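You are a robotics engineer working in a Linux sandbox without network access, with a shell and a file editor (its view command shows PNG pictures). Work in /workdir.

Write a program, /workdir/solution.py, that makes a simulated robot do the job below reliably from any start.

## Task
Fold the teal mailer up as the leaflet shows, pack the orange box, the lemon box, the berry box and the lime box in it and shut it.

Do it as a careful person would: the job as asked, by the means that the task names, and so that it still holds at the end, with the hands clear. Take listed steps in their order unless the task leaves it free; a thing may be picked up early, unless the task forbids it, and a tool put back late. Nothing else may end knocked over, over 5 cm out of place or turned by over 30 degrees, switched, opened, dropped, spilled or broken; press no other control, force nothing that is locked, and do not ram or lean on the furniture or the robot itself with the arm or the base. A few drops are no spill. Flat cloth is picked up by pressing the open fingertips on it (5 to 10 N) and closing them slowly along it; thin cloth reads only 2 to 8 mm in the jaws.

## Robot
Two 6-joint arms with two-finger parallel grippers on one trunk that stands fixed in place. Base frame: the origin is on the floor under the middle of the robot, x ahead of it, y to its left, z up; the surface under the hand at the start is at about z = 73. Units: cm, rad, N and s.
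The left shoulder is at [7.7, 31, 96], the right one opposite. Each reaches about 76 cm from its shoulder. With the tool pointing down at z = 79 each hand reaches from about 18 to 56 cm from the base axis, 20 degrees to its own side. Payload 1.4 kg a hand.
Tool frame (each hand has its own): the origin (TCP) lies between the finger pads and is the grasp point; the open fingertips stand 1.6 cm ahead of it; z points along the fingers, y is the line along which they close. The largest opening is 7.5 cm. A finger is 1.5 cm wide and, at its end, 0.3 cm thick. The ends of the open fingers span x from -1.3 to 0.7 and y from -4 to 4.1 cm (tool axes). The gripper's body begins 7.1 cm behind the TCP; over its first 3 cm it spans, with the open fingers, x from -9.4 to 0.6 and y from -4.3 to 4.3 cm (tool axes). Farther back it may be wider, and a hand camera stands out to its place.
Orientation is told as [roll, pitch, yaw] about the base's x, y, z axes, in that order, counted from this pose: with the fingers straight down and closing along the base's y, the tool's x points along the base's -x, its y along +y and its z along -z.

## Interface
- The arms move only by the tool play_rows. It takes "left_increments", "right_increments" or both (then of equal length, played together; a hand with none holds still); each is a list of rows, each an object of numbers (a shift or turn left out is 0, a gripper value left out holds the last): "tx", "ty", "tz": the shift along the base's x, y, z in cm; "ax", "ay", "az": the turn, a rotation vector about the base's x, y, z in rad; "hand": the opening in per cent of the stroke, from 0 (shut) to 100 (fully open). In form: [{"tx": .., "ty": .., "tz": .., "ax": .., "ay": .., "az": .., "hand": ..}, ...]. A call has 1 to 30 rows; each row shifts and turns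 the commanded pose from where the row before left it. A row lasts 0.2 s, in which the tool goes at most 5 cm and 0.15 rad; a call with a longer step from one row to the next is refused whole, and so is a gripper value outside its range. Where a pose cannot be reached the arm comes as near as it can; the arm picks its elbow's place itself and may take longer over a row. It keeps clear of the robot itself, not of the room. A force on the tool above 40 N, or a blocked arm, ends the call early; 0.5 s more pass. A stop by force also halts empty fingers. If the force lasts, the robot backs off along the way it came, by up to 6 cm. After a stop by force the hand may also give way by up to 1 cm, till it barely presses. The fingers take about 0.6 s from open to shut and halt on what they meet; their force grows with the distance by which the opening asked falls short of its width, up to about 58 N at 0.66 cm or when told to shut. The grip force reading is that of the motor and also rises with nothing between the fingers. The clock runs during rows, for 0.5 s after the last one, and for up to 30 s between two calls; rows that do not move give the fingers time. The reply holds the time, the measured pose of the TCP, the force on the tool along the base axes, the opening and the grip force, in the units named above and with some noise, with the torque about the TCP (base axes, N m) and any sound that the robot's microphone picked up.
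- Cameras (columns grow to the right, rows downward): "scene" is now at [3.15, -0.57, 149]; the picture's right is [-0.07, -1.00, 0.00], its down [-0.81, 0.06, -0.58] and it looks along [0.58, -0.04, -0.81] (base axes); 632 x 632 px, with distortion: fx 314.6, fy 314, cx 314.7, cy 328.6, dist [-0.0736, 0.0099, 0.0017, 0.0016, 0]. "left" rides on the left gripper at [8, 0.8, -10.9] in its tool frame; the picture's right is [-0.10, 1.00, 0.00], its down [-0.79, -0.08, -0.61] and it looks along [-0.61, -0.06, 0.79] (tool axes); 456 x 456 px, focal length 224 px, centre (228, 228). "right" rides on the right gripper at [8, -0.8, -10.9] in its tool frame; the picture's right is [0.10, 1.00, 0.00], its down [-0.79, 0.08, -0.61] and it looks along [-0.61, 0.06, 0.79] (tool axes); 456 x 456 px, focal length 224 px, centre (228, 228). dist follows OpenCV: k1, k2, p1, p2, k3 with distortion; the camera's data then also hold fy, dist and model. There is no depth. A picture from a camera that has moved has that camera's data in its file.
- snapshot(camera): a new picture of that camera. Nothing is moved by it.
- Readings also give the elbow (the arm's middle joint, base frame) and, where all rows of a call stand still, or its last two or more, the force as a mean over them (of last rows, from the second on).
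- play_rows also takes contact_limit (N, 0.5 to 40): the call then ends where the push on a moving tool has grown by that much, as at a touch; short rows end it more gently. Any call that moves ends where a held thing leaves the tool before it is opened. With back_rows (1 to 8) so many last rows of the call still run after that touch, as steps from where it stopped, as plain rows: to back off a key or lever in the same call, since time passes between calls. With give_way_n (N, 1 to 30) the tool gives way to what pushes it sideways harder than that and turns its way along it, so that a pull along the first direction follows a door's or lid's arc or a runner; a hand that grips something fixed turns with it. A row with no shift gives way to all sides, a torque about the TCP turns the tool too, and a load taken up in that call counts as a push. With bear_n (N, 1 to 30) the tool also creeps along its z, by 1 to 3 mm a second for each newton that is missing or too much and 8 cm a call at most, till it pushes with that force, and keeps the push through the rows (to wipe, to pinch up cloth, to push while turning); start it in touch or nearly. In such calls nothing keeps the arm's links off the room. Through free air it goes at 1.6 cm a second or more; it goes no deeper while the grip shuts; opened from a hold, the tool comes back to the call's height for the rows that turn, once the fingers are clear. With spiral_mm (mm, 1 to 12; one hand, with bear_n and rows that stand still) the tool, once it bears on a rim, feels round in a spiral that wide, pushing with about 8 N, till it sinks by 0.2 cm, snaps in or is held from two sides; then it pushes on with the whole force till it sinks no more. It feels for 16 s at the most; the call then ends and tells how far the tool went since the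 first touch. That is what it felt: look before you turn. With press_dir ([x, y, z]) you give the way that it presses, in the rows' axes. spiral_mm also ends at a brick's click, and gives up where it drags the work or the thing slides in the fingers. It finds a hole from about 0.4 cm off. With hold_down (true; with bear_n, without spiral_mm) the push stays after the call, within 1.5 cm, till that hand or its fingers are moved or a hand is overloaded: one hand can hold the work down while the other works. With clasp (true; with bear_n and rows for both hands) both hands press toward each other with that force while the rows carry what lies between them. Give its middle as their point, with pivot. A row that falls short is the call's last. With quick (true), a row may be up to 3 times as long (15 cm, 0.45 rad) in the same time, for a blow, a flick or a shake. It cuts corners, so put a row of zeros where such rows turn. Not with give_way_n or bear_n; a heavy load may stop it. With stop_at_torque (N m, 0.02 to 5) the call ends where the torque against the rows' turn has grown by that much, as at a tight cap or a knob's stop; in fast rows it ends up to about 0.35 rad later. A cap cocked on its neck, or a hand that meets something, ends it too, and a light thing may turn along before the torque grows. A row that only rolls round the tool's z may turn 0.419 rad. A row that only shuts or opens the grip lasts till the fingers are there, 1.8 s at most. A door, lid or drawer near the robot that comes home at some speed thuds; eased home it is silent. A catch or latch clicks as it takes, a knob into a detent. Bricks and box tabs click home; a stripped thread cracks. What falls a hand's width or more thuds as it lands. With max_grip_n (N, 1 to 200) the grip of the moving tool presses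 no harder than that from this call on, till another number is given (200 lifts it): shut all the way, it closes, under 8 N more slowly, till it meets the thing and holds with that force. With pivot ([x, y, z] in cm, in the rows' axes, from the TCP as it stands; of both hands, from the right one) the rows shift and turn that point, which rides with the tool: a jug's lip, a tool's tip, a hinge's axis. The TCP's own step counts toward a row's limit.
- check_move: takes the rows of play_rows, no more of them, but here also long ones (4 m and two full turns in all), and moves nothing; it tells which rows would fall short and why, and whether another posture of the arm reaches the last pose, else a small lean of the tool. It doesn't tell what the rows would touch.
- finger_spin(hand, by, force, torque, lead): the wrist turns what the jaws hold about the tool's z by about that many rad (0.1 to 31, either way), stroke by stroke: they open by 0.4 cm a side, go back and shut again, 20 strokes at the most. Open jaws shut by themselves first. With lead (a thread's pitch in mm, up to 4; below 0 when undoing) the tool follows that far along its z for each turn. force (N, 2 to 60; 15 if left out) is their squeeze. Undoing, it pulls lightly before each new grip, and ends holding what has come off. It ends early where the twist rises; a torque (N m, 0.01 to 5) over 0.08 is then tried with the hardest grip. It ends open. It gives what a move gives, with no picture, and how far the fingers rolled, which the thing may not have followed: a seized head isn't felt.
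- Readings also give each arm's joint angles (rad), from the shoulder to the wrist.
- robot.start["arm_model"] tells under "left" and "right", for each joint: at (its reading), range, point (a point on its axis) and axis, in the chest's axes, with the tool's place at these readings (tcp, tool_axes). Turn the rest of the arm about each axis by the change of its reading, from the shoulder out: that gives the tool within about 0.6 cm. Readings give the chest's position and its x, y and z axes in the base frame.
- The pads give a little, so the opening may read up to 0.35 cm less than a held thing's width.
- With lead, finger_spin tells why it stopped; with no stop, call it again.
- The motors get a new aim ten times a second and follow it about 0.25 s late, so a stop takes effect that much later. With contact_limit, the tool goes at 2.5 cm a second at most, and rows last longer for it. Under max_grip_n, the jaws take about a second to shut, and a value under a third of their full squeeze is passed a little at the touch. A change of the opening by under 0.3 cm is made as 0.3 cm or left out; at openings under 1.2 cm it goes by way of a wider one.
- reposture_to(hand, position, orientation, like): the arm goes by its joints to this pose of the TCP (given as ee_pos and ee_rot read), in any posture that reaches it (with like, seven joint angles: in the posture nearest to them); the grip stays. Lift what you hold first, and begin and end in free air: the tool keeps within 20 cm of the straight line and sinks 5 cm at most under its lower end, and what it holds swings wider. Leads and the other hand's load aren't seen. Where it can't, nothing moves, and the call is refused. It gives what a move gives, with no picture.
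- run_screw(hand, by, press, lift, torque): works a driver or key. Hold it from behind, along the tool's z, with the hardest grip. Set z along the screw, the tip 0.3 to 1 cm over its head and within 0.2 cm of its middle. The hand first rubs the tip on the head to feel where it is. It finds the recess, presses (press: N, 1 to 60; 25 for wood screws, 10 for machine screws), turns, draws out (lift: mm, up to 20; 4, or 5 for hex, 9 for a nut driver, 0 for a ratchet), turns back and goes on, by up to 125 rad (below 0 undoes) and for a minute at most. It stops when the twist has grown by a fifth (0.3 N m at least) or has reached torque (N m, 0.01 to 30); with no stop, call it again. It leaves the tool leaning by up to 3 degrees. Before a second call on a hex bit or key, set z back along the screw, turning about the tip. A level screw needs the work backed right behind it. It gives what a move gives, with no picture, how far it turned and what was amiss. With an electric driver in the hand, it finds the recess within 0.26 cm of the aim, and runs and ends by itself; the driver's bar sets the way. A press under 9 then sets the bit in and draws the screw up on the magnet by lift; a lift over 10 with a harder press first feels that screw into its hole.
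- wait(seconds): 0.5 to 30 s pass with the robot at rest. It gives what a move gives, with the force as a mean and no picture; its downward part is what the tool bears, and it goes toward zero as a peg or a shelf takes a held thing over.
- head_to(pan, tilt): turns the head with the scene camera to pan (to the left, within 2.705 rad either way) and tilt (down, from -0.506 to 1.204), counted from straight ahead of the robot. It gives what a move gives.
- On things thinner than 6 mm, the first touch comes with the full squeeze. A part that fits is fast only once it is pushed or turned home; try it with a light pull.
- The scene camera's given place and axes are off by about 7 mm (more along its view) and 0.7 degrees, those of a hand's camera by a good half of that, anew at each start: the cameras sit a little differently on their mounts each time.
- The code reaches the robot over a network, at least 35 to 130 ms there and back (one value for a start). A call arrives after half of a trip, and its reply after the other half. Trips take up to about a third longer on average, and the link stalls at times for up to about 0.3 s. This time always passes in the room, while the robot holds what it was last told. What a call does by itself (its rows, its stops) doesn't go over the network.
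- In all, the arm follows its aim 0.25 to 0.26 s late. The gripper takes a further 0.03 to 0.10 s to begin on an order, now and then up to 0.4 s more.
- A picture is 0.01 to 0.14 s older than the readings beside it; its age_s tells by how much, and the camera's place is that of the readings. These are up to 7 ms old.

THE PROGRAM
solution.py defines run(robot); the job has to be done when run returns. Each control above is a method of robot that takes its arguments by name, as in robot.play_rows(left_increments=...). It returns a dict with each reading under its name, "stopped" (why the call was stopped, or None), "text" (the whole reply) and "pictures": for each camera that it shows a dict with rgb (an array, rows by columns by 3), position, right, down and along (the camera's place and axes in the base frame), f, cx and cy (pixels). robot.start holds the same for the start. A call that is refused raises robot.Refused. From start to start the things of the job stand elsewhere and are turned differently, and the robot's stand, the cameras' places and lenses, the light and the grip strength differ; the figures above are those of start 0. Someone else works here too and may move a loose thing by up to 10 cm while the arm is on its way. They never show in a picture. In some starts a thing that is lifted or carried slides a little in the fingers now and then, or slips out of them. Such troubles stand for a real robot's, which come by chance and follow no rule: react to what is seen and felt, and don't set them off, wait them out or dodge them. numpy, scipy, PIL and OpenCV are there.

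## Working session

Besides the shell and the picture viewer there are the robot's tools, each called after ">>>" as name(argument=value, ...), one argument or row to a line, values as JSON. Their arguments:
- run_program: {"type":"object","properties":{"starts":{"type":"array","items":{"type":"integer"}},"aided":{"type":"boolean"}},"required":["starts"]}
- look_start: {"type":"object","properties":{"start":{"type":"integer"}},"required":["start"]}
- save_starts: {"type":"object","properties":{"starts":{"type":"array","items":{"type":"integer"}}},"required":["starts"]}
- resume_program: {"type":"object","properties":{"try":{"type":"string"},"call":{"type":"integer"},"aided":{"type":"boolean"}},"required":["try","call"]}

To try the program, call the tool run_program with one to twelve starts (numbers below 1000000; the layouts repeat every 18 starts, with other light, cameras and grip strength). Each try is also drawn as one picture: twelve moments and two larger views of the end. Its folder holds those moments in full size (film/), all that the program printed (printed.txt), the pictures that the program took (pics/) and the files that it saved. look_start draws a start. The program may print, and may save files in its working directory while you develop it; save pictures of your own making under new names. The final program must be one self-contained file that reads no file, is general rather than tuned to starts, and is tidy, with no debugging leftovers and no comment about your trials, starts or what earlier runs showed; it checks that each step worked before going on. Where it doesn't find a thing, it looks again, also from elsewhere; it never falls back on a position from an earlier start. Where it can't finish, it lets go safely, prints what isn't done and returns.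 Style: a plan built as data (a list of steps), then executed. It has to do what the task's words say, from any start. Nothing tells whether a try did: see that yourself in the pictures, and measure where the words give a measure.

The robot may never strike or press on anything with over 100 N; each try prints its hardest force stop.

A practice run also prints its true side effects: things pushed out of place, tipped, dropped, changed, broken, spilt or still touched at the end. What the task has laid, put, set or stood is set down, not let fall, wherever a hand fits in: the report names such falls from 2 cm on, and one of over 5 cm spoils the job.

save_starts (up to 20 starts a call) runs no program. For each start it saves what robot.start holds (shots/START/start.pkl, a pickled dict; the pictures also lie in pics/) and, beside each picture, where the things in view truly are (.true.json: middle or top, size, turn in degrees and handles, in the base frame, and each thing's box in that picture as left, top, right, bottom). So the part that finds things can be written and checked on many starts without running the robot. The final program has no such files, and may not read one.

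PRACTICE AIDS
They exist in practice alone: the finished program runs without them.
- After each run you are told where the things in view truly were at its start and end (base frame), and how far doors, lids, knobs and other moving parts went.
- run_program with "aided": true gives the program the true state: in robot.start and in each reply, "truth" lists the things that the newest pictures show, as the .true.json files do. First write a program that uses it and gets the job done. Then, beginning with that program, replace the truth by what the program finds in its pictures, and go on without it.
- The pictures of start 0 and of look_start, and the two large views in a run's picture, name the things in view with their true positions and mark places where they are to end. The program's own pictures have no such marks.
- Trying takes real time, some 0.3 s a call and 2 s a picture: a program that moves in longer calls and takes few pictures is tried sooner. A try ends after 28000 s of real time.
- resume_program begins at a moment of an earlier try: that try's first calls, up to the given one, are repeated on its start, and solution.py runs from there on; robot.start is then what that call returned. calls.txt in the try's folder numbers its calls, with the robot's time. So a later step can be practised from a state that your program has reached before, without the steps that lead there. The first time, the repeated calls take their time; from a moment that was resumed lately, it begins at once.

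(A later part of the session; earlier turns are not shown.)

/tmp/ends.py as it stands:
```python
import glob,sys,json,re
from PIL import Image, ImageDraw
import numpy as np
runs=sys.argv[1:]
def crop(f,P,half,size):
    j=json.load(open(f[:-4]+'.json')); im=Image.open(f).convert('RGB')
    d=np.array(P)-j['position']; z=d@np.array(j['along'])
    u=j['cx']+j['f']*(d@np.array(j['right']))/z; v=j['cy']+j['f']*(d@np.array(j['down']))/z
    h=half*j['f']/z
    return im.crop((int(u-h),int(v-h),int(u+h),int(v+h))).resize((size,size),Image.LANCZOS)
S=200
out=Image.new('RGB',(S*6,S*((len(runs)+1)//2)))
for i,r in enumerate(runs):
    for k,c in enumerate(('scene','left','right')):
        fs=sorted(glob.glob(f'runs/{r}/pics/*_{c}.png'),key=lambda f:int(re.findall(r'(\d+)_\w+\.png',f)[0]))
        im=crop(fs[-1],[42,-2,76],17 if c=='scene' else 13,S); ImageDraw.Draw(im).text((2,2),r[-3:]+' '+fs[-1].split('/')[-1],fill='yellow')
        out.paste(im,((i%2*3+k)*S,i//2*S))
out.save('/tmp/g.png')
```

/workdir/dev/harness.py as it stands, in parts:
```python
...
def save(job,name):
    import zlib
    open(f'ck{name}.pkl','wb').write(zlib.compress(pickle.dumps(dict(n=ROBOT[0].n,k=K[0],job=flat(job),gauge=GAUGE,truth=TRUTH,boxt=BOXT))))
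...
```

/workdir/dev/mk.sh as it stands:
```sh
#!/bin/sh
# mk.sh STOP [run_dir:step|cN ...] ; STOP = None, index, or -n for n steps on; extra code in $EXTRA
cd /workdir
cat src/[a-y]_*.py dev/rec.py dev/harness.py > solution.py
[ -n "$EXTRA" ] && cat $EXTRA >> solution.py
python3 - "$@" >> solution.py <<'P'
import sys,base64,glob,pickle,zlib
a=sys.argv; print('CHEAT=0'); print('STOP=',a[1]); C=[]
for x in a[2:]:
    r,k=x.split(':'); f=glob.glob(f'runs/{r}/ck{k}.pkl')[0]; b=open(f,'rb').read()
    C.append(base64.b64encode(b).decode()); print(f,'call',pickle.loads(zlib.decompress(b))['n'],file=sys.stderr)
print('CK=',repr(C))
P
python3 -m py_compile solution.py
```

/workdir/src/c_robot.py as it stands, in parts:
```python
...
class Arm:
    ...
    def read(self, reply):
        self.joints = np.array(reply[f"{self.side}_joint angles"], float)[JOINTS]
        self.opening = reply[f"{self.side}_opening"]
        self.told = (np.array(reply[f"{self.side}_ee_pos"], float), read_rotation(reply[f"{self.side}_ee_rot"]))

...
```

View /tmp/g.png

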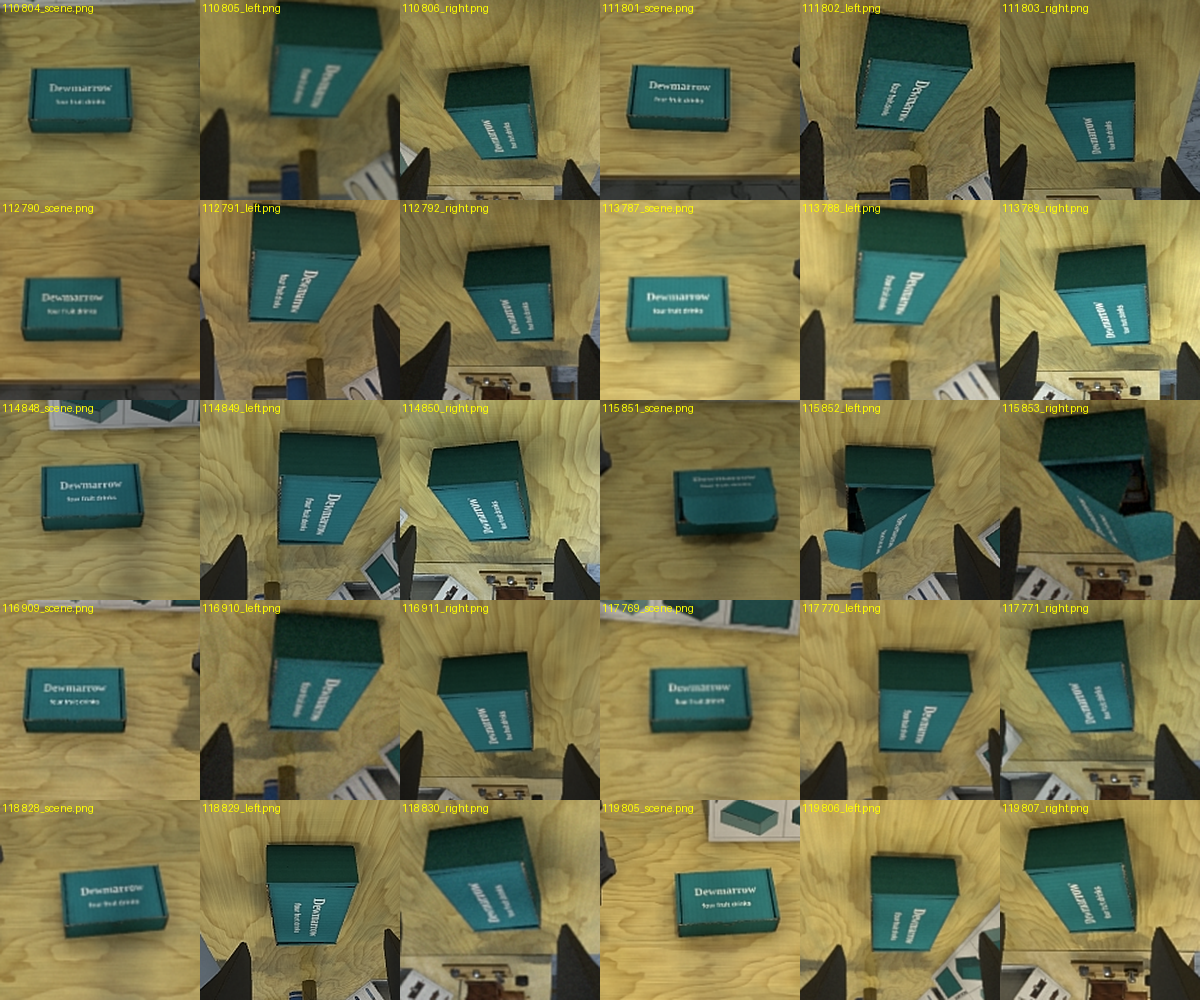

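```bash
cd /workdir && sed -n 476,575p src/e_job.py; python3 - <<'E'
import glob,re,sys
sys.argv=['x']
exec(open('/tmp/ends.py').read().split('S=200')[0])
S=200
out=Image.new('RGB',(S*6,S*3))
for i,n in enumerate((720,752,786,818,851)):
    for k,c in enumerate(('scene','left','right')):
        f=f'runs/184_start115/pics/{n+k}_{c}.png'
        im=crop(f,[42,-5,78],15 if c=='scene' else 13,S); ImageDraw.Draw(im).text((2,2),f.split('/')[-1],fill='yellow')
        out.paste(im,((i%2*3+k)*S,i//2*S))
out.save('/tmp/g.png')
E
```

```text
            return [flap_grip(mailer.but({"lid": lid, "tuck": tuck}), "right", "tuck")
                    for lid, tuck in np.linspace(first, last, 10)]

        with self.gripping("left"):
            self.take_flap("right", "tuck")
            rig.move("right", *grips((mailer["lid"], mailer["tuck"]), (-58, 130)))
            rig.wait(8)
            rig.move("right", *grips((-58, 130), (2, 70)))
            self.withdraw("right", opening=3)

    def lower_lid(self):
        """Keep both wings in and bring the lid down till they are between the side walls; then press it on."""
        rig, mailer, lid = self.rig, self.mailer, self.mailer["lid"]
        aside = {side: mailer.axes[:, 0] * 5 * sign + UP for side, sign in SIDES.items()}
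        first = {side: over_wing(mailer, side, 76, lid, 0.6, 4.4) for side in SIDES}
        self.approach({side: [pose.shifted(aside[side], opening=pose.opening), pose] for side, pose in first.items()})
        rig.move_both({side: [over_wing(mailer, side, 94, lid, 0.1, 4.4, 0.5),
                              *(over_wing(mailer, side, 94, angle, 0.1, 0, 0.5)
                                for angle in np.linspace(lid, 58, 10)[1:])]
                       for side in SIDES})
        off = {side: over_wing(mailer, side, 84, 52, 0.6, 4) for side in SIDES}
        taking = on_lid(mailer, 44, 3.5)
        rig.move("left", off["left"], off["left"].shifted(aside["left"] + 2 * UP),
                 taking.shifted(3 * UP, opening=0), taking, on_lid(mailer, 57, 3.5, 0.7))
        rig.move("right", off["right"], off["right"].shifted(aside["right"]))
        rig.move("left", on_lid(mailer, 68, 3.5, 1))
        rig.wait(4)
        rig.move("left", on_lid(mailer, 48, 3.5), on_lid(mailer, 30, 3.5), on_lid(mailer, 30, 3.5).backed(6))
        self.touching.clear()

    def tuck_in(self):
        """With one hand behind the mailer, bend the tuck flap back and lead it down behind the front wall."""
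        rig, mailer = self.rig, self.mailer
        lid, stop = mailer["lid"], Stance(mailer, "left", -90, 0, 60, 180)
        behind = [stop.at([10, 7.5, 7], opening=0), stop.at([4, 7, 2.4]), stop.at([-2, 6.8, 2])]
        self.approach({"left": behind})
        rig.move("left", stop.at([-2, 5.7, 2], pace=0.5))
        first = over_tuck(mailer, lid, 68, 3, 5, 0, 0.6)
        above = first.shifted(mailer.axes @ [5, 0, 6], opening=first.opening)
        self.approach({"right": [above, first.shifted(3 * UP), first]})
        rig.move("right", *(over_tuck(mailer, angle, 70, 3, 5, 0.5) for angle in np.linspace(lid, 52, 5)))
        rig.follow("right", [over_tuck(mailer, *key) for key in TUCK_IN])
        taking = on_lid(mailer, 66, 4.5)
        rig.move("left", behind[-1], stop.at([0, 7.2, 6]), taking.shifted(4 * UP), taking, on_lid(mailer, 74, 4.5, 1.5))
        pose = over_tuck(mailer, 72, 103, 2.2, 32, 0)
        rig.move("right", pose.shifted(0, opening=pose.opening + 0.5))
        self.withdraw("right")
        self.press_on(74, 4.5)

    def press_on(self, lid, u):
        """Go on pressing the lid till it is shut."""
        mailer = self.mailer
        self.rig.move("left", *(on_lid(mailer, max(angle, lid), u, force)
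                                for angle, force in ((76, 1.5), (83, 2), (90, 4), (90, 6))))
        self.rig.wait(5)
        self.rig.move("left", on_lid(mailer, 90, u), on_lid(mailer, 90, u).shifted(7 * UP))
        self.touching.clear()

    def press_lid(self):
        mailer = self.mailer
        first = on_lid(mailer, mailer["lid"] - 8, 0)
        self.approach({"left": [first.shifted(6 * UP, opening=0), first]})
        self.press_on(mailer["lid"], 0)


def on_card(direction):
    """How far the flat blank reaches from its middle in a direction."""
    outlines = [outline[:, :2].astype(np.float32) for *_, outline in PANELS.values()]
    for reach in np.arange(5, 14, 0.5):
        point = tuple((CENTRE + reach * direction)[:2])
        if max(cv2.pointPolygonTest(outline, point, True) for outline in outlines) < -0.4:
            break
    return reach


def next_stop(mailer, final):
    """Where one stroke is to take the blank: toward its place first, then round."""
    swing, shift = np.clip(wrap(final["yaw"] - mailer["yaw"]), -35, 35), final.place(CENTRE) - mailer.place(CENTRE)
    if np.linalg.norm(shift) > 4 and mailer["back"] < 10:
        swing, shift = 0, shift * min(1, 10 / np.linalg.norm(shift))
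    turned = mailer.but({"yaw": mailer["yaw"] + swing})
    x, y, _ = turned.origin + mailer.place(CENTRE) + shift - turned.place(CENTRE)
    return turned.but({"x": x, "y": y})
```

View /tmp/g.png

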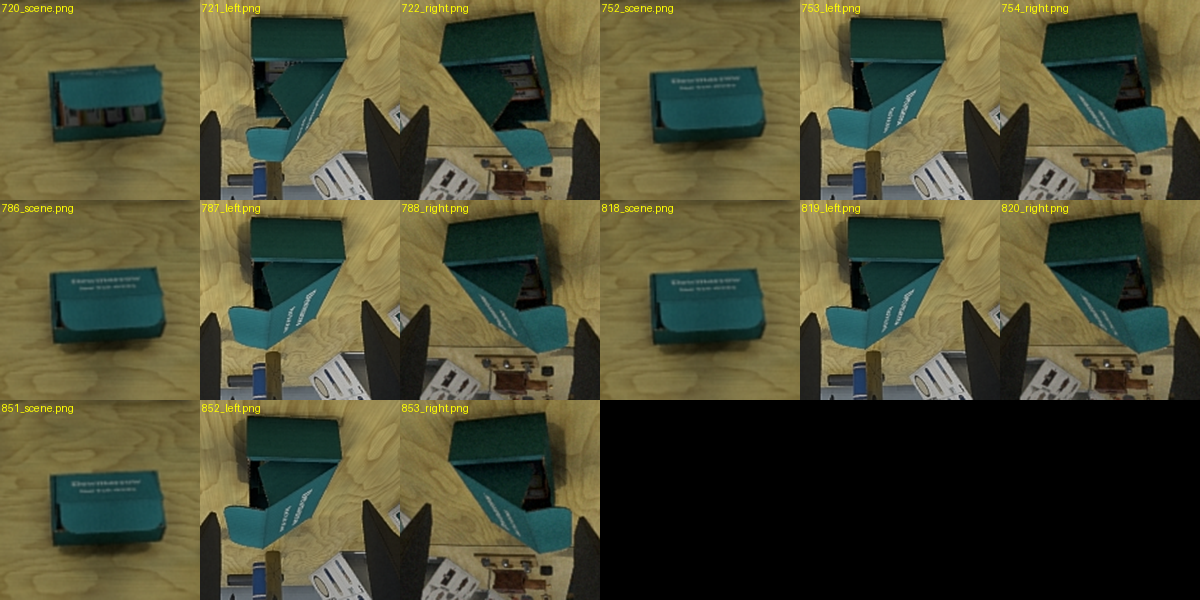

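```bash
cd /workdir && sed -n 128,160p src/e_job.py; cat dev/harness.py; cat /tmp/x.py; awk '$1>=640 && $1<=730' runs/184_start115/calls.txt | awk '{printf "%s:%s(%s) ", $1,$4,$2}'
```

```text
    return stance.at(point, force * inward, gap, 0.7, -gap / 2)


def over_wing(mailer, side, wing, lid, clear=0.15, least=0.0, force=0.0):
    folded, stance = mailer.but({f"{side} wing": wing, "lid": lid}), (20, 42, np.clip(1.25 * lid, 10, 52), 90)
    return straddle(folded, side, f"{side} wing", (LID_U + 2.7, 17.2), stance, clear, least, force)


def over_tuck(mailer, lid, tuck, along, lean, force, clear=0.1):
    folded = mailer.but({"lid": lid, "tuck": tuck})
    return straddle(folded, "right", "tuck", (1.5, 19.47 + along), (0, 45, lean, 90), clear, 4.3 * (lid < 53), force)


def on_lid(mailer, lid, u, force=0.0):
    point, inward = outside(mailer.but({"lid": lid}), "left", "lid", u, 17.4, 0.15)
    return Stance(mailer, "left", 0, 51).at(point, force * inward, 0, 0.6)


def on_side_wall(mailer, side, opening=0):
    return Stance(mailer, side, -90, 43).at([EAR_U, -1.8, 3.4], opening=opening)


def on_front_wall(mailer, side, opening=0):
    point, _ = outside(mailer, side, "front", 5, -8.4, 0)
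    return Stance(mailer, side, 0, 45, 90 - mailer["front"], 90).at(point, opening=opening)


def box_grip(box, pitch):
    """The jaws across a box, the camera toward its x."""
    hand = box.axes @ tool_axes(0, pitch)
    return Pose(box.bottom + box.axes @ [0.4, 0, 0.8] - 0.55 * np.clip(pitch / 10, -1, 1) * hand[:, 0], hand)




import sys
GAUGE=[0,np.zeros(3),np.zeros(3)]
def gauged(t):
    t={k:v for k,v in t.items() if k!='tilt'}; p=about(UP,GAUGE[0])@(np.array([t['x'],t['y'],0])-GAUGE[1])+GAUGE[2]
    return Mailer(t|dict(x=p[0],y=p[1],yaw=t['yaw']+GAUGE[0]))
_calibrate=calibrate
def calibrate(rig,sightings):
    m,mi=_calibrate(rig,sightings)
    if TRUTH:
        GAUGE[:]=wrap(m['yaw']-TRUTH['yaw']),np.array([TRUTH['x'],TRUTH['y'],0]),np.array([m['x'],m['y'],0])
    say('cal',[(len(k),round(float(np.median(abs(k))),2)) if len(k) else 0 for k in mi],np.round(GAUGE[0],1),(GAUGE[2]-GAUGE[1]).round(1))
    return m,mi
def say(*a):
    with open('log.txt','a') as f: print(*a,file=f)
_fit=globals().get('fit_mailer'); LAST={}
def fit_mailer(views,mailer,expected,fixed):
    with open('see.pkl','ab') as f: pickle.dump(dict(n=ROBOT[0].n,tag=TAG[0],before=mailer.values,expected=expected,fixed=fixed,truth=gauged(TRUTH).values if TRUTH else None),f)
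    m=gauged(TRUTH) if CHEAT else _fit(views,mailer,expected,fixed)
    ch={k:v for k,v in m.values.items() if abs(v-LAST.get(k,0))>(0.3 if k in 'xy' else 1.5) or k in expected}; LAST.update(m.values)
    s=' '.join(f'{ab(k)}={x:.{1 if k in "xy" else 0}f}' for k,x in ch.items())
    if TRUTH and not CHEAT:
        FRESH={k for f in SEEN[-3:] for k in f}
        t=gauged(TRUTH); s+=' ERR '+' '.join(f'{ab(k)}{wrap(m[k]-x):+.{1 if k in ("x","y","yaw") else 0}f}' for k,x in t.values.items() if k in FRESH and k not in fixed and abs(wrap(m[k]-x))>(0.25 if k in 'xy' else 1 if k=='yaw' else 4))
    say('     ->',s); return m
def flat(o):
    if type(o).__name__ in('Job','Rig','Arm','Chain','Mailer','Pose','Table'): return ('@',type(o).__name__,{k:flat(v) if k!='sightings' else [0]*len(v) for k,v in o.__dict__.items() if k not in('robot','reply','scene','failed')})
    if type(o).__name__=='Box': return ('#',*o)
    if isinstance(o,dict): return {k:flat(v) for k,v in o.items()}
    if isinstance(o,list): return [flat(v) for v in o]
    return o
def unflat(o):
    if isinstance(o,tuple) and o and isinstance(o[0],str) and o[0]=='#': return Box(*o[1:])
    if isinstance(o,tuple) and len(o)==3 and isinstance(o[0],str) and o[0]=='@':
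        x=object.__new__(globals()[o[1]]); x.__dict__.update({k:unflat(v) for k,v in o[2].items()})
        if o[1]=='Arm': x.limits=x.chain.limits.copy(); x.limits[2,0]=LEAST_ELBOW
        return x
    if isinstance(o,dict): return {k:unflat(v) for k,v in o.items()}
    if isinstance(o,list): return [unflat(v) for v in o]
    return o
ROBOT=[None]; SUM=[]; K=[0]; ONLY=None
def save(job,name):
    import zlib
    open(f'ck{name}.pkl','wb').write(zlib.compress(pickle.dumps(dict(n=ROBOT[0].n,k=K[0],job=flat(job),gauge=GAUGE,truth=TRUTH,boxt=BOXT))))
def _wrap(name):
    f=getattr(Job,name)
    def g(job,*a):
        TAG[0]=' '.join([name,*[x for x in a if isinstance(x,str)]]); SUM.append(TAG[0])
        say(f"[c{ROBOT[0].n} t{job.rig.reply['time_s']:.0f}]",TAG[0]); save(job,f'c{ROBOT[0].n}')
        try: return f(job,*a)
        except Exception as e:
            t=ROBOT[0].last['text'] if hasattr(ROBOT[0],'last') else ''; i=t.find('out of reach')
            say('     !!',f'c{ROBOT[0].n}',str(e)[:60],t[i:i+200].split('\n')[0] if i>=0 else ''); raise
    g.__name__=name; return g
_li=Job.look_inside
def li(job):
    _li(job); m=Mailer({k:TRUTH[k] for k in PLACE}) if TRUTH else None
    say('     row',np.round(job.row,1),'true',*[np.r_[m.local(b[:3]),wrap(b[3]-m['yaw']-90,180),b[4]].round(1) for b in BOXT.values() if abs(m.local(b[:3])[0])<9] if m else '')
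_move=Rig.move
def move(rig,side,*poses,**o):
    _move(rig,side,*poses,**o)
    if TAG[0].startswith(('latch_side','raise_back')) and TRUTH and (side==TAG[0][11:] or TAG[0][0]=='r'):
        a=rig.arms[side]; m=gauged(TRUTH); f=lambda v,p=1:','.join(f'{x:.{p}f}' for x in v); S=[SIDES[side],1,1]
        ks=[f'{side} {p}' for p in('outer','rim','inner','front ear','back ear')] if TAG[0][0]=='l' else ['back','lid','x','y','yaw']
        say('   .',ROBOT[0].n,side[0],f(m.local(a.pose.tip)*S),'e'+f((a.pose.tip-a.goal.tip)@m.axes*S),f'o{a.opening:.1f}','F'+f(np.array(rig.reply[side+'_contact_force'])@m.axes*S,0),'/'.join(f'{m[k]:.0f}' for k in ks))
    if TAG[0].startswith(('lift_edge','lift_side')) and len(poses)>2:
        a=rig.arms[side]; t=truth_of(rig.reply); k=TAG[0][10:]+' inner'*('side' in TAG[0])
        with open('log.txt','a') as f: print('  o%.2f z%.2f a%.0f'%(a.opening,a.pose.tip[2]-a.goal.tip[2],t.get(k,np.nan)),end='',file=f)
Rig.move=move
_done={}
def _patch(step):
    act,*a=step.action
    return step._replace(action=(_done.setdefault(act.__name__,_wrap(act.__name__)),*a),needs=tuple(map(_patch,step.needs)),then=tuple(li if f is _li else f for f in step.then))
def run(robot):
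    import zlib,collections
    global STOP
    cks=[pickle.loads(zlib.decompress(base64.b64decode(c))) for c in CK]
    ck=min(cks,key=lambda c:sum(abs(a.joints-np.array(robot.start[h+'_joint angles'])[JOINTS]).sum() for h,a in unflat(c['job']).rig.arms.items())) if CK else None
    if ck and STOP and STOP<0: STOP=ck['k']-STOP
    robot=ROBOT[0]=Counting(robot,ck['n'] if ck else 0); first=0
    if ck:
        job=unflat(ck['job']); job.rig.robot=robot; job.__dict__.setdefault('clicked',set(job.latched)); job.holder=None; job.__dict__.setdefault('latching',None); job.rig.clicks=0; job.failed=Counter(); job.__dict__.setdefault('row',[]); job.packed=tuple(job.packed); job.__dict__.setdefault('rubbed',set()); job.__dict__.setdefault('lifted',set()); job.__dict__.setdefault('bent',set()); [a.__dict__.setdefault('aim_known',True) for a in job.rig.arms.values()]; job.rig.reply=robot.start; first=ck['k']; GAUGE[:]=ck['gauge']; TRUTH.update(ck['truth']); BOXT.update(ck['boxt']); job.scene=job.rig.look('scene')
    else: job=Job(robot)
    t0=time.process_time()
    for k,step in list(enumerate(PLAN))[first:STOP]:
        K[0]=k; save(job,k)
        if ONLY is not None and k==first: step=step._replace(needs=(),tries=ONLY) if ONLY>0 else step._replace(tries=-ONLY)
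        say(f'== {k} c{robot.n}')
        try: carry_out(job,_patch(step))
        except (Trouble,robot.Refused) as e:
            print('FAILED',k,e); say('FAILED',k,e); break
    else:
        k=len(PLAN[:STOP]); open(f'ck{k}.pkl','wb').write(zlib.compress(pickle.dumps(dict(n=robot.n,k=k,job=flat(job),gauge=GAUGE,truth=TRUTH,boxt=BOXT)))); print('DONE',k)
    try: job.rest(*SIDES)
    except Trouble: t=robot.last['text']; print('REST',t[t.find('out of reach'):][:300])
    print('c',robot.n,'cpu %.0f'%(time.process_time()-t0),{k:n for k,n in collections.Counter(SUM).items() if n>1})
_unflat_run=run
_co=carry_out; FIRST=[1]
def carry_out(job,step):
    if FIRST:
        FIRST.clear(); r=job.rig; TRUTH.update(truth_of(ROBOT[0].start))
        for a in r.arms.values(): a.read(ROBOT[0].start); a.rest_here(); a.guess_aim()
        for c in('scene','left','right'): r.look(c)
        m=gauged(TRUTH); say('STATE',brief(m.values),*[(h,m.local(a.pose.tip).round(1),ROBOT[0].start[h+'_contact_force']) for h,a in r.arms.items()])
        job.touching={'left','right'}; job.holder='right'; job.let_go(); job.lifted.clear(); job.see({'left outer':0,'left rim':15,'left inner':15})
        step=step._replace(tries=2)
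    _co(job,step)
640:play_rows(1177.2) 641:play_rows(1181.0) 642:wait(1188.6) 643:play_rows(1191.3) 644:play_rows(1193.1) 645:play_rows(1195.9) 646:play_rows(1199.0) 647:snapshot(1199.1) 648:snapshot(1199.1) 649:snapshot(1199.2) 650:play_rows(1205.6) 651:play_rows(1207.0) 652:play_rows(1207.7) 653:play_rows(1208.4) 654:play_rows(1209.2) 655:play_rows(1212.5) 656:play_rows(1214.0) 657:play_rows(1215.2) 658:play_rows(1215.9) 659:play_rows(1216.6) 660:play_rows(1217.4) 661:play_rows(1221.3) 662:play_rows(1226.3) 663:wait(1234.8) 664:play_rows(1237.4) 665:play_rows(1240.0) 666:play_rows(1242.7) 667:play_rows(1245.5) 668:play_rows(1248.6) 669:snapshot(1248.7) 670:snapshot(1248.7) 671:snapshot(1248.8) 672:play_rows(1252.8) 673:play_rows(1255.0) 674:play_rows(1255.7) 675:play_rows(1256.5) 676:play_rows(1257.2) 677:snapshot(1257.3) 678:play_rows(1262.2) 679:play_rows(1267.3) 680:play_rows(1269.1) 681:play_rows(1270.2) 682:wait(1274.8) 683:play_rows(1278.0) 684:play_rows(1280.3) 685:snapshot(1280.4) 686:snapshot(1280.4) 687:snapshot(1280.5) 688:play_rows(1286.2) 689:play_rows(1288.3) 690:play_rows(1289.1) 691:snapshot(1289.2) 692:play_rows(1290.3) 693:play_rows(1291.7) 694:play_rows(1293.8) 695:play_rows(1294.6) 696:play_rows(1295.3) 697:play_rows(1296.1) 698:play_rows(1297.6) 699:play_rows(1298.4) 700:play_rows(1299.3) 701:play_rows(1300.3) 702:play_rows(1301.2) 703:play_rows(1302.2) 704:play_rows(1303.0) 705:play_rows(1304.2) 706:play_rows(1305.0) 707:play_rows(1305.7) 708:play_rows(1311.3) 709:play_rows(1312.1) 710:play_rows(1312.8) 711:play_rows(1315.0) 712:play_rows(1316.9) 713:play_rows(1318.9) 714:wait(1324.4) 715:play_rows(1326.0) 716:play_rows(1327.5) 717:snapshot(1327.6) 718:snapshot(1327.7) 719:snapshot(1327.7) 720:play_rows(1333.3) 721:play_rows(1335.6) 722:play_rows(1336.3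) 723:play_rows(1337.1) 724:play_rows(1337.8) 725:snapshot(1337.8) 726:play_rows(1339.0) 727:play_rows(1340.5) 728:play_rows(1342.6) 729:play_rows(1343.4) 730:play_rows(1344.1) 
```

```bash
cd /workdir && python3 - <<'E'
import glob,re,sys
sys.argv=['x']
exec(open('/tmp/ends.py').read().split('S=200')[0])
S=200
out=Image.new('RGB',(S*6,S*5))
for i,r in enumerate(range(110,120)):
    L=sorted(int(re.findall(r'(\d+)_left',f)[0]) for f in glob.glob(f'runs/184_start{r}/pics/*_left.png'))
    k=-5 if r==115 else -2
    ns=[('left',L[k]),('left',L[k-1]),('scene',L[k-4]-1)]
    for j,(c,n) in enumerate(ns):
        f=f'runs/184_start{r}/pics/{n:03d}_{c}.png'
        try: im=crop(f,[42+(3 if j==1 else 0),-2,80 if j<2 else 76],13,S)
        except Exception as e: print(e); continue
        ImageDraw.Draw(im).text((2,2),f'{r} '+f.split('/')[-1],fill='yellow')
        out.paste(im,((i%2*3+j)*S,i//2*S))
out.save('/tmp/g.png')
E
```

```text
(no output)
```

View /tmp/g.png

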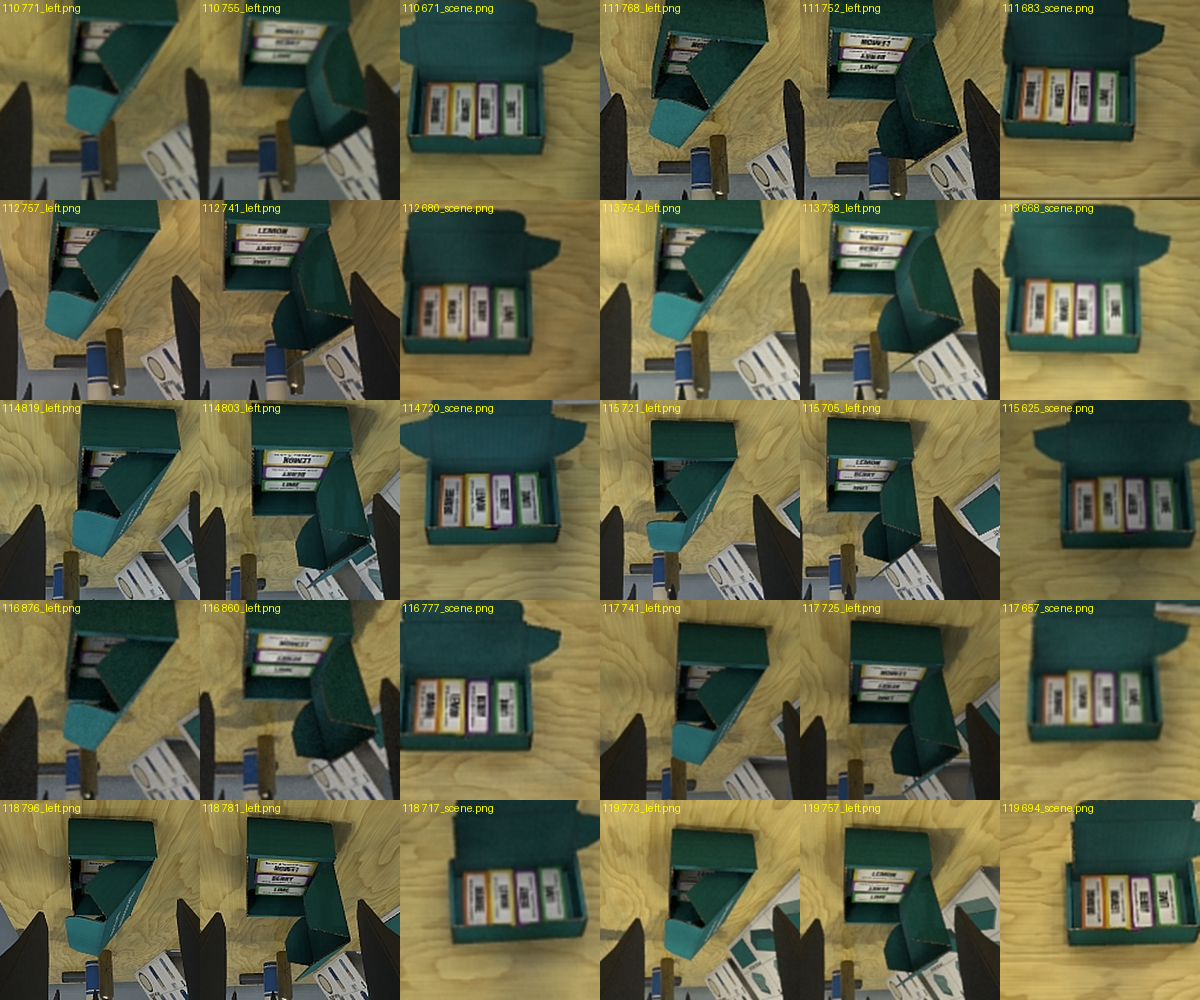

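```bash
cd /workdir && sh dev/mk.sh 3 && cat src/d_watch.py && sed -n 1,157p src/b_wstate.py
```

```text
# ---------------------------------------------------------------- keeping track of things

CENTRE = np.array([0.0, 6.0, 0.15])     # middle of the flat blank's upper face
SURVEY = [((0, 0, 17), (-90, 0, 0, 0)), ((10, 0, 12), (30, 20, 0, 0)), ((6, -2, 11), (-120, 0, 25, 180))]
FREE_GRIP = 30


def stands(mailer, side):
    """Whether a side wall stays up by itself, which it does only with its tabs in their slots."""
    return mailer[f"{side} outer"] > 76


class Watcher:
    """Knows where the mailer, the boxes and the table are, and where the hands wait."""

    def __init__(self, robot):
        self.rig = Rig(robot)
        self.mailer = self.table = self.scene = self.holder = self.latching = None
        self.boxes, self.sightings = {}, []
        self.touching = set()                                               # hands that are at the mailer
        self.bent, self.lifted = set(), set()                               # panels whose edge came up partly, fully
        self.rubbed, self.clicked, self.latched = set(), set(), set()       # side walls

    def wait_at(self, poses):
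        arms = self.rig.arms
        paths = {side: [pose] for side, pose in poses.items()
                 if arms[side].goal.rows_to(pose, 1) > 1 or arms[side].opening < STROKE - 0.5}
        if paths:
            self.rig.move_both(paths, max_grip_n=FREE_GRIP)
        for side in poses:
            if not arms[side].aim_known:
                self.rig.aim_anew(side)

    def rest(self, *sides):
        """Take hands out of the scene camera's view of the table."""
        self.wait_at({side: Pose([27, -41 * SIDES[side], 99], tool_axes(-135 * SIDES[side]), opening=STROKE, pace=None)
                      for side in sides})

    def lookout(self, side):
        """The pose from which a hand's camera sees the mailer end on."""
        return Stance(self.table.places["upright"], side, -15, 35).at([20, -3, 16], opening=STROKE, pace=None)

    def look_out(self, *sides):
        self.wait_at({side: self.lookout(side) for side in sides})

    def survey(self):
        """Look at the flat blank from all round, and calibrate the arms and cameras on it."""
        rig = self.rig
        self.rest(*SIDES)
        for pan in (0, 0.3, -0.3):
            rig.take(rig.robot.head_to(pan=pan, tilt=1.0))
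            self.scene = rig.look("scene")
            self.mailer, share = find_blank(self.scene)
            if share > 0.5:
                break
        else:
            raise Trouble("the flat mailer does not show")
        x, y, _ = self.mailer.place(CENTRE)
        middle, views = Mailer({"x": np.clip(x - 6, 35, 41), "y": np.clip(y, -8, 8), "yaw": -90}), [self.scene]
        for side, arm in rig.arms.items():
            poses = [Stance(middle, side, *stance).at(point, opening=STROKE, pace=None) for point, stance in SURVEY]
            for pose in poses + ([self.lookout(side)] if self.table else []):
                if arm.solve(pose) is not None:
                    rig.move(side, pose)
                    views.append(rig.look(side))
            self.rest(side)
        self.confirm()
        self.mailer, _ = calibrate(rig, self.sightings + [[self.mailer, *views]])
        self.sightings.append([self.mailer, *views])
        self.boxes = find_boxes(self.scene)
        self.table = self.table or Table(self.scene, self.mailer, self.boxes)

    def confirm(self):
        """Make sure that the mailer still lies where it was last seen."""
        teal = cv2.erode(np.uint8(self.scene.cyan > TEAL), np.ones((3, 3))) & self.scene.cover(self.mailer)
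        if (teal & (self.rig.look("scene").yellow > WOOD)).sum() > 0.05 * teal.sum():
            raise Trouble("the mailer has moved")

    def see(self, expected):
        """Find the mailer anew, knowing which creases have been worked on and what they should have come to."""
        self.look_out(*SIDES)
        views = [self.rig.look(camera) for camera in ("scene", *SIDES)]
        fixed = [f"{side} {part}" for side in self.latched
                 for part in ("outer", "rim", "inner", "front ear", "back ear")]
        fixed += ["front", "back"] * (len(self.latched) == 2)
        self.scene, self.mailer = views[0], fit_mailer(views, self.mailer, expected, dict.fromkeys(fixed, 90.0))
        standing = {side for side in SIDES if stands(self.mailer, side)}
        self.mailer = self.mailer.but({f"{side} {part}": 90.0 for side in standing for part in ("rim", "inner")})
        if self.rig.clicks and self.latching:
            self.clicked.add(self.latching)
        self.latched, self.rig.clicks = standing & self.clicked, 0


# ---------------------------------------------------------------- the mailer's state from pictures

def _borders(spacing=0.7):
    """Points along all cut edges and creases: panel's number, flat place, direction, and whether on its crease."""
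    def on_crease(point, name):
        _, hinge, axis, outline = PANELS[name]
        return np.linalg.norm(np.cross(point - hinge, axis)) < 0.01 and cv2.pointPolygonTest(
            np.float32(outline[:, :2]), tuple(point[:2]), True) > -0.02

    rows = []
    for number, (name, (parent, _, _, outline)) in enumerate(PANELS.items()):
        for a, b in zip(outline, np.roll(outline, -1, 0)):
            count = int(np.linalg.norm(b - a) / spacing + 0.3)
            for point in a + np.outer((np.arange(count) + 0.5) / max(count, 1), b - a):
                if not any(on_crease(point, child) for child in PANELS if PANELS[child][0] == name):
                    rows.append((number, point, (b - a) / count, bool(parent) and on_crease(point, name)))
    return map(np.array, zip(*rows))


def _panel_map(cell=0.05):
    """The number of the panel at each place of the flat blank."""
    numbers = np.full((int(50 / cell),) * 2, -1, np.int16)
    for number, (*_, outline) in enumerate(PANELS.values()):
        cv2.fillPoly(numbers, [np.round((outline[:, 1::-1] + 25) / cell).astype(np.int32)], number)
    return lambda places: numbers[tuple(np.clip((places.T + 25) / cell + 0.5, 0, len(numbers) - 1).astype(int))]


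OWNER, BORDER, ALONG, IS_CREASE = _borders()
PANEL_AT = _panel_map()
CORNERS = np.vstack([outline for *_, outline in PANELS.values()])
CORNER_OWNER = np.repeat(np.arange(len(PANELS)), [len(outline) for *_, outline in PANELS.values()])
CORNER_SPLITS = np.flatnonzero(np.diff(CORNER_OWNER)) + 1


def crowding(pixels, normals, lengths, weights):
    """For each piece of border, how many pieces lie on the same line of the picture there."""
    shown = np.flatnonzero(weights)
    pairs = shown[cKDTree(pixels[shown]).query_pairs(6, output_type="ndarray")]
    own, other = np.vstack([pairs, pairs[:, ::-1]]).T
    (dx, dy), (nx, ny) = (pixels[other] - pixels[own]).T, normals[own].T
    shared = np.clip((lengths[own] + lengths[other]) / 2 - np.abs(dx * ny - dy * nx), 0,
                     np.minimum(lengths[own], lengths[other]))
    close = np.clip(1.3 - np.abs(dx * nx + dy * ny) / 2.2, 0, 1) * (normals[own] * normals[other]).sum(1) ** 2
    return 1 + np.bincount(own, weights[other] * close * shared, len(pixels)) / lengths


class Evidence:
    """What one picture tells about the mailer: where it is teal, and where the teal ends or changes its shade."""

    def __init__(self, view):
        self.view = view
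        core, near = np.uint8(view.cyan > TEAL), np.ones((5, 5))
        low, high = cv2.erode(view.contrast, near), cv2.dilate(view.contrast, near)
        teal = np.where(cv2.erode(core, near), 1, cv2.dilate(core, near) * (view.contrast - low) / (high - low + 1e-3))
        light = view.smooth.max(2)
        hand = (light < 0.5 * np.median(light[view.yellow > WOOD])) & (view.cyan < 0.15)
        known = 1 - cv2.dilate(cv2.morphologyEx(np.float32(hand), cv2.MORPH_OPEN, near), near)
        self.area = np.float32(known * (2 * teal - 1))
        inside = cv2.erode(np.float32(core), np.ones((3, 3)))
        shade = np.log(cv2.GaussianBlur(view.smooth[..., 1:].mean(2), (0, 0), 0.6) + 4)
        images = (cv2.GaussianBlur(np.float32(teal), (0, 0), 0.7), 2.5 * known), (shade, 20 * inside)
        slopes = [gain * cv2.Sobel(image, cv2.CV_32F, *axis, ksize=1) / 2
                  for image, gain in images for axis in ((1, 0), (0, 1))]
        self.slopes, self.known = np.dstack(slopes), known

    def score(self, corners, points, along, weights, rots, shifts, flat, nudge):
        view, mask = self.view, np.zeros(self.area.shape, np.uint8)
        for outline in np.split(np.round((view.project(corners) + nudge) * 16).astype(np.int32), CORNER_SPLITS):
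            cv2.fillPoly(mask, [outline], 1, shift=4)
        eye = np.einsum("kij,ki->kj", rots, view.position - shifts)[:, None]
        crossing = (flat[..., 2] * eye[..., 2] < 0) & (np.abs(flat[..., 2]) > 0.1)
        panel, index = np.nonzero(crossing)
        near, far = flat[crossing], eye[panel, 0]
        hits = near[:, :2] + (near[:, 2] / (near[:, 2] - far[:, 2]))[:, None] * (far - near)[:, :2]
        weights = weights.copy()
        weights[index[PANEL_AT(hits) == panel]] = 0
        pixels = view.project(points)
        across = (view.project(points + along) - pixels)[:, ::-1] * [1, -1]
        length = np.linalg.norm(across, axis=1) + 1e-6
        place = np.float32(pixels + nudge)[None]
        slopes, known = (cv2.remap(image, place, None, cv2.INTER_LINEAR)[0] for image in (self.slopes, self.known))
        steep = np.abs((slopes.reshape(-1, 2, 2) * across[:, None]).sum(2)).max(1) / length
        area = cv2.mean(self.area, mask)[0] * cv2.countNonZero(mask)
        weights /= crowding(pixels, across / length[:, None], length, weights)
        return 0.3 * area + (weights * length * (steep / (0.6 + steep) * 1.6 - 0.35 * known)).sum()


def likeness(evidence, mailer, nudges):
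    """How well the pictures, each shifted by some pixels, show a mailer in this state."""
    rots, shifts = map(np.array, zip(*mailer.frames().values()))
    points = np.einsum("nij,nj->ni", rots[OWNER], BORDER) + shifts[OWNER]
    along = np.einsum("nij,nj->ni", rots[OWNER], ALONG)
    corners = np.einsum("nij,nj->ni", rots[CORNER_OWNER], CORNERS) + shifts[CORNER_OWNER]
    bends = np.abs([mailer.values.get(name, 0) for name in PANELS])
    weights = np.where(IS_CREASE, np.clip(bends[OWNER] / 30 - 0.5, 0, 1), 1.0)
    flat = (points - shifts[:, None]) @ rots
    sunk = np.maximum(TABLE_Z - corners[:, 2], 0).sum()
    return sum(e.score(corners, points, along, weights, rots, shifts, flat, nudge)
               for e, nudge in zip(evidence, nudges)) - 20 * sunk


def lines(directions, step, count):
    return [np.outer(step * np.r_[-count:0, 1:count + 1], direction) for direction in directions if direction.any()]


def climb(score, x, tries):
    """Move x to the best of each line's offsets in turn; gives x and its score."""
    best = score(x)
    for offsets in tries:
        scores = [score(x + offset) for offset in offsets]
        if max(scores) > best:
            x, best = x + offsets[np.argmax(scores)], max(scores)
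    return x, best


def fit_mailer(views, before, expected, fixed):
    """The mailer's state in the pictures; the values named in `expected` have been worked on and may be anything."""
    evidence, guess, before = [Evidence(view) for view in views], before.but(expected | fixed), before.but(fixed)
    keys = [*PLACE, *list(PANELS)[1:]]
    axis = {key: row * (key not in fixed) for key, row in zip(keys + [0, 1, 2, 3], np.eye(len(keys) + 4))}
    spreads = np.array([10, 10, 30] + [12 if key in expected else 5 for key in keys[3:]] + [1.5] * 4)

    def score(x):
        mailer, nudges = guess.moved(keys, x), [np.zeros(2), *x[-4:].reshape(2, 2)]
        if any(mailer[key] > (112 if key == "tuck" else 94) for key in keys[3:]):
            return -np.inf
        return likeness(evidence, mailer, nudges) - 3 * np.log1p((x / spreads) ** 2).sum() - (x[-4:] ** 2).sum()

    places = [0.15 * axis["x"], 0.15 * axis["y"], 0.6 * axis["yaw"]]
    creases = {key: axis[key] + axis.get(key.replace("inner", "rim"), 0) * key.endswith("inner")
               for key in keys[3:] if "rim" not in key}
    creases = {key: direction / (2.5 if key in ("back", "lid") or "inner" in key else 1)
               for key, direction in creases.items()}
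    pairs = ("back", "lid"), ("lid", "tuck"), ("left outer", "left rim"), ("right outer", "right rim")
    counter = [axis[a] - axis[b] for a, b in pairs]
    worked = [direction for key, direction in creases.items() if key in expected]
    starts = [np.zeros(len(axis)), np.array([before[key] - guess[key] for key in keys] + [0] * 4)][:1 + bool(expected)]
    rough = (lines(places, 10, 7) + lines(places, 3, 3) + lines(worked, 6, 20)
             + lines(places, 1.5, 2) + lines(worked, 2.5, 3))
    x, _ = max((climb(score, x, rough) for x in starts), key=lambda fit: fit[1])
    fine = [*places, *(0.4 * axis[k] for k in range(4))]
    for step, count in ((4, 6), (2, 2), (0.8, 2)):
        x, _ = climb(score, x, lines(fine, step / 3, 2) + lines([*creases.values(), *counter], step, count))
    return guess.moved(keys, climb(score, x, lines(fine, 0.15, 2))[0])


def refit_place(view, mailer):
    """The mailer's place as one camera has it, which a hand can go by with no error of its own calibration."""
    evidence, steps = [Evidence(view)], np.diag([0.1, 0.1, 0.4])[[1, 0, 2]]

    def score(x):
        return likeness(evidence, mailer.moved(PLACE, x), [np.zeros(2)]) - ((x / [0.4, 0.6, 2]) ** 2).sum()

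    x, _ = climb(score, np.zeros(3), lines(steps, 2, 4) + lines(steps, 1, 2) + lines(steps, 0.4, 2))
    return mailer.moved(PLACE, x)
```

>>> run_program(
  starts=[115],
  aided=true,
)

```text
start 115: the program ran to its end; ended at 198 s after 113 calls; force stops 0; side effects: none; picture: runs/185_start115/film.png
truly, at the start (base frame, cm): teal mailer middle [36.0, -8.8, 73.1], turned -61.0 degrees; orange box middle [50.0, 10.5, 74.0], turned 128.0 degrees; teal mailer inside top [36.3, -8.6, 73.2], turned -61.0 degrees; lemon box middle [37.3, -39.4, 73.9], turned -88.0 degrees; berry box middle [36.0, 17.2, 73.9], turned -20.0 degrees; lime box middle [51.9, -27.5, 73.9], turned 174.0 degrees; teal mailer right front ear middle [34.5, -21.2, 73.1], turned to -0.0 degrees (shut 90.0, open 0.0); teal mailer right inner wall middle [43.8, -23.0, 73.1], turned to -0.0 degrees (shut 90.0, open 0.0); teal mailer right wall top middle [42.5, -20.7, 73.1], turned to -0.0 degrees (shut 90.0, open 0.0); teal mailer right outer wall middle [41.2, -18.3, 73.1], turned to -0.0 degrees (shut 90.0, open 0.0); teal mailer left inner wall middle [28.2, 5.4, 73.1], turned to 0.0 degrees (shut 90.0, open 0.0); teal mailer left wall top middle [29.4, 3.0, 73.1], turned to 0.0 degrees (shut 90.0, open 0.0); teal mailer left outer wall middle [30.8, 0.6, 73.1], turned to 0.0 degrees (shut 90.0, open 0.0); teal mailer left front ear middle [24.7, -3.4, 73.1], turned to -0.0 degrees (shut 90.0, open 0.0); teal mailer left back ear middle [37.4, 3.5, 73.1], turned to 0.0 degrees (shut 90.0, open 0.0); teal mailer right back ear middle [47.2, -14.2, 73.1], turned to 0.0 degrees (shut 90.0, open 0.0)
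truly, at the end (base frame, cm): teal mailer middle [33.7, -4.5, 73.1], turned -94.0 degrees; orange box middle [36.2, 25.8, 73.9], turned -180.0 degrees; teal mailer inside top [34.1, -4.5, 73.2], turned -94.0 degrees; lemon box middle [37.3, -39.4, 73.9], turned -88.0 degrees; berry box middle [52.2, 18.6, 73.9], turned 0.0 degrees; lime box middle [46.9, -33.6, 73.9], turned -179.0 degrees; cracked liner middle [44.5, -54.0, 81.7], turned 90.0 degrees; mill crank middle [44.0, 45.3, 76.1], turned -90.0 degrees; ring burr middle [38.5, 53.5, 74.3], turned -120.0 degrees; teal mailer right inner wall middle [32.7, -20.6, 73.1], turned to -0.0 degrees (shut 90.0, open 0.0); domed thumb nut middle [50.0, 42.0, 75.0], turned 90.0 degrees; flask cup middle [42.5, -70.0, 89.6], turned -90.0 degrees; setting wheel middle [50.0, 48.3, 74.4], turned 90.0 degrees; parts board middle [50.0, 45.0, 74.1], turned -90.0 degrees; teal mailer right wall top middle [32.9, -18.0, 73.1], turned to 0.6 degrees (shut 90.0, open 0.0); mill spindle middle [56.0, 48.5, 80.0], turned 90.0 degrees
truly, parts that move: teal mailer right front ear turns from 90 (shut) to 0 (open) degrees: -0 at the start, -0 to 0.1 on the way, 0.1 at the end; teal mailer right inner wall turns from 90 (shut) to 0 (open) degrees: -0 at the start, -0 to -0 on the way, -0 at the end; teal mailer right wall top turns from 90 (shut) to 0 (open) degrees: -0 at the start, -0 to 0.6 on the way, 0.6 at the end; teal mailer right outer wall turns from 90 (shut) to 0 (open) degrees: -0 at the start, -0 to -0 on the way, -0 at the end; teal mailer left inner wall turns from 90 (shut) to 0 (open) degrees: 0 at the start, 0 to 0 on the way, -0 at the end; teal mailer left wall top turns from 90 (shut) to 0 (open) degrees: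 0 at the start, 0 to 0 on the way, 0 at the end; teal mailer left outer wall turns from 90 (shut) to 0 (open) degrees: 0 at the start, 0 to 0 on the way, 0 at the end; teal mailer left front ear turns from 90 (shut) to 0 (open) degrees: -0 at the start, -0 to -0 on the way, 0 at the end
DONE 3
c 113 cpu 48 {'survey': 2, 'park': 3}
```

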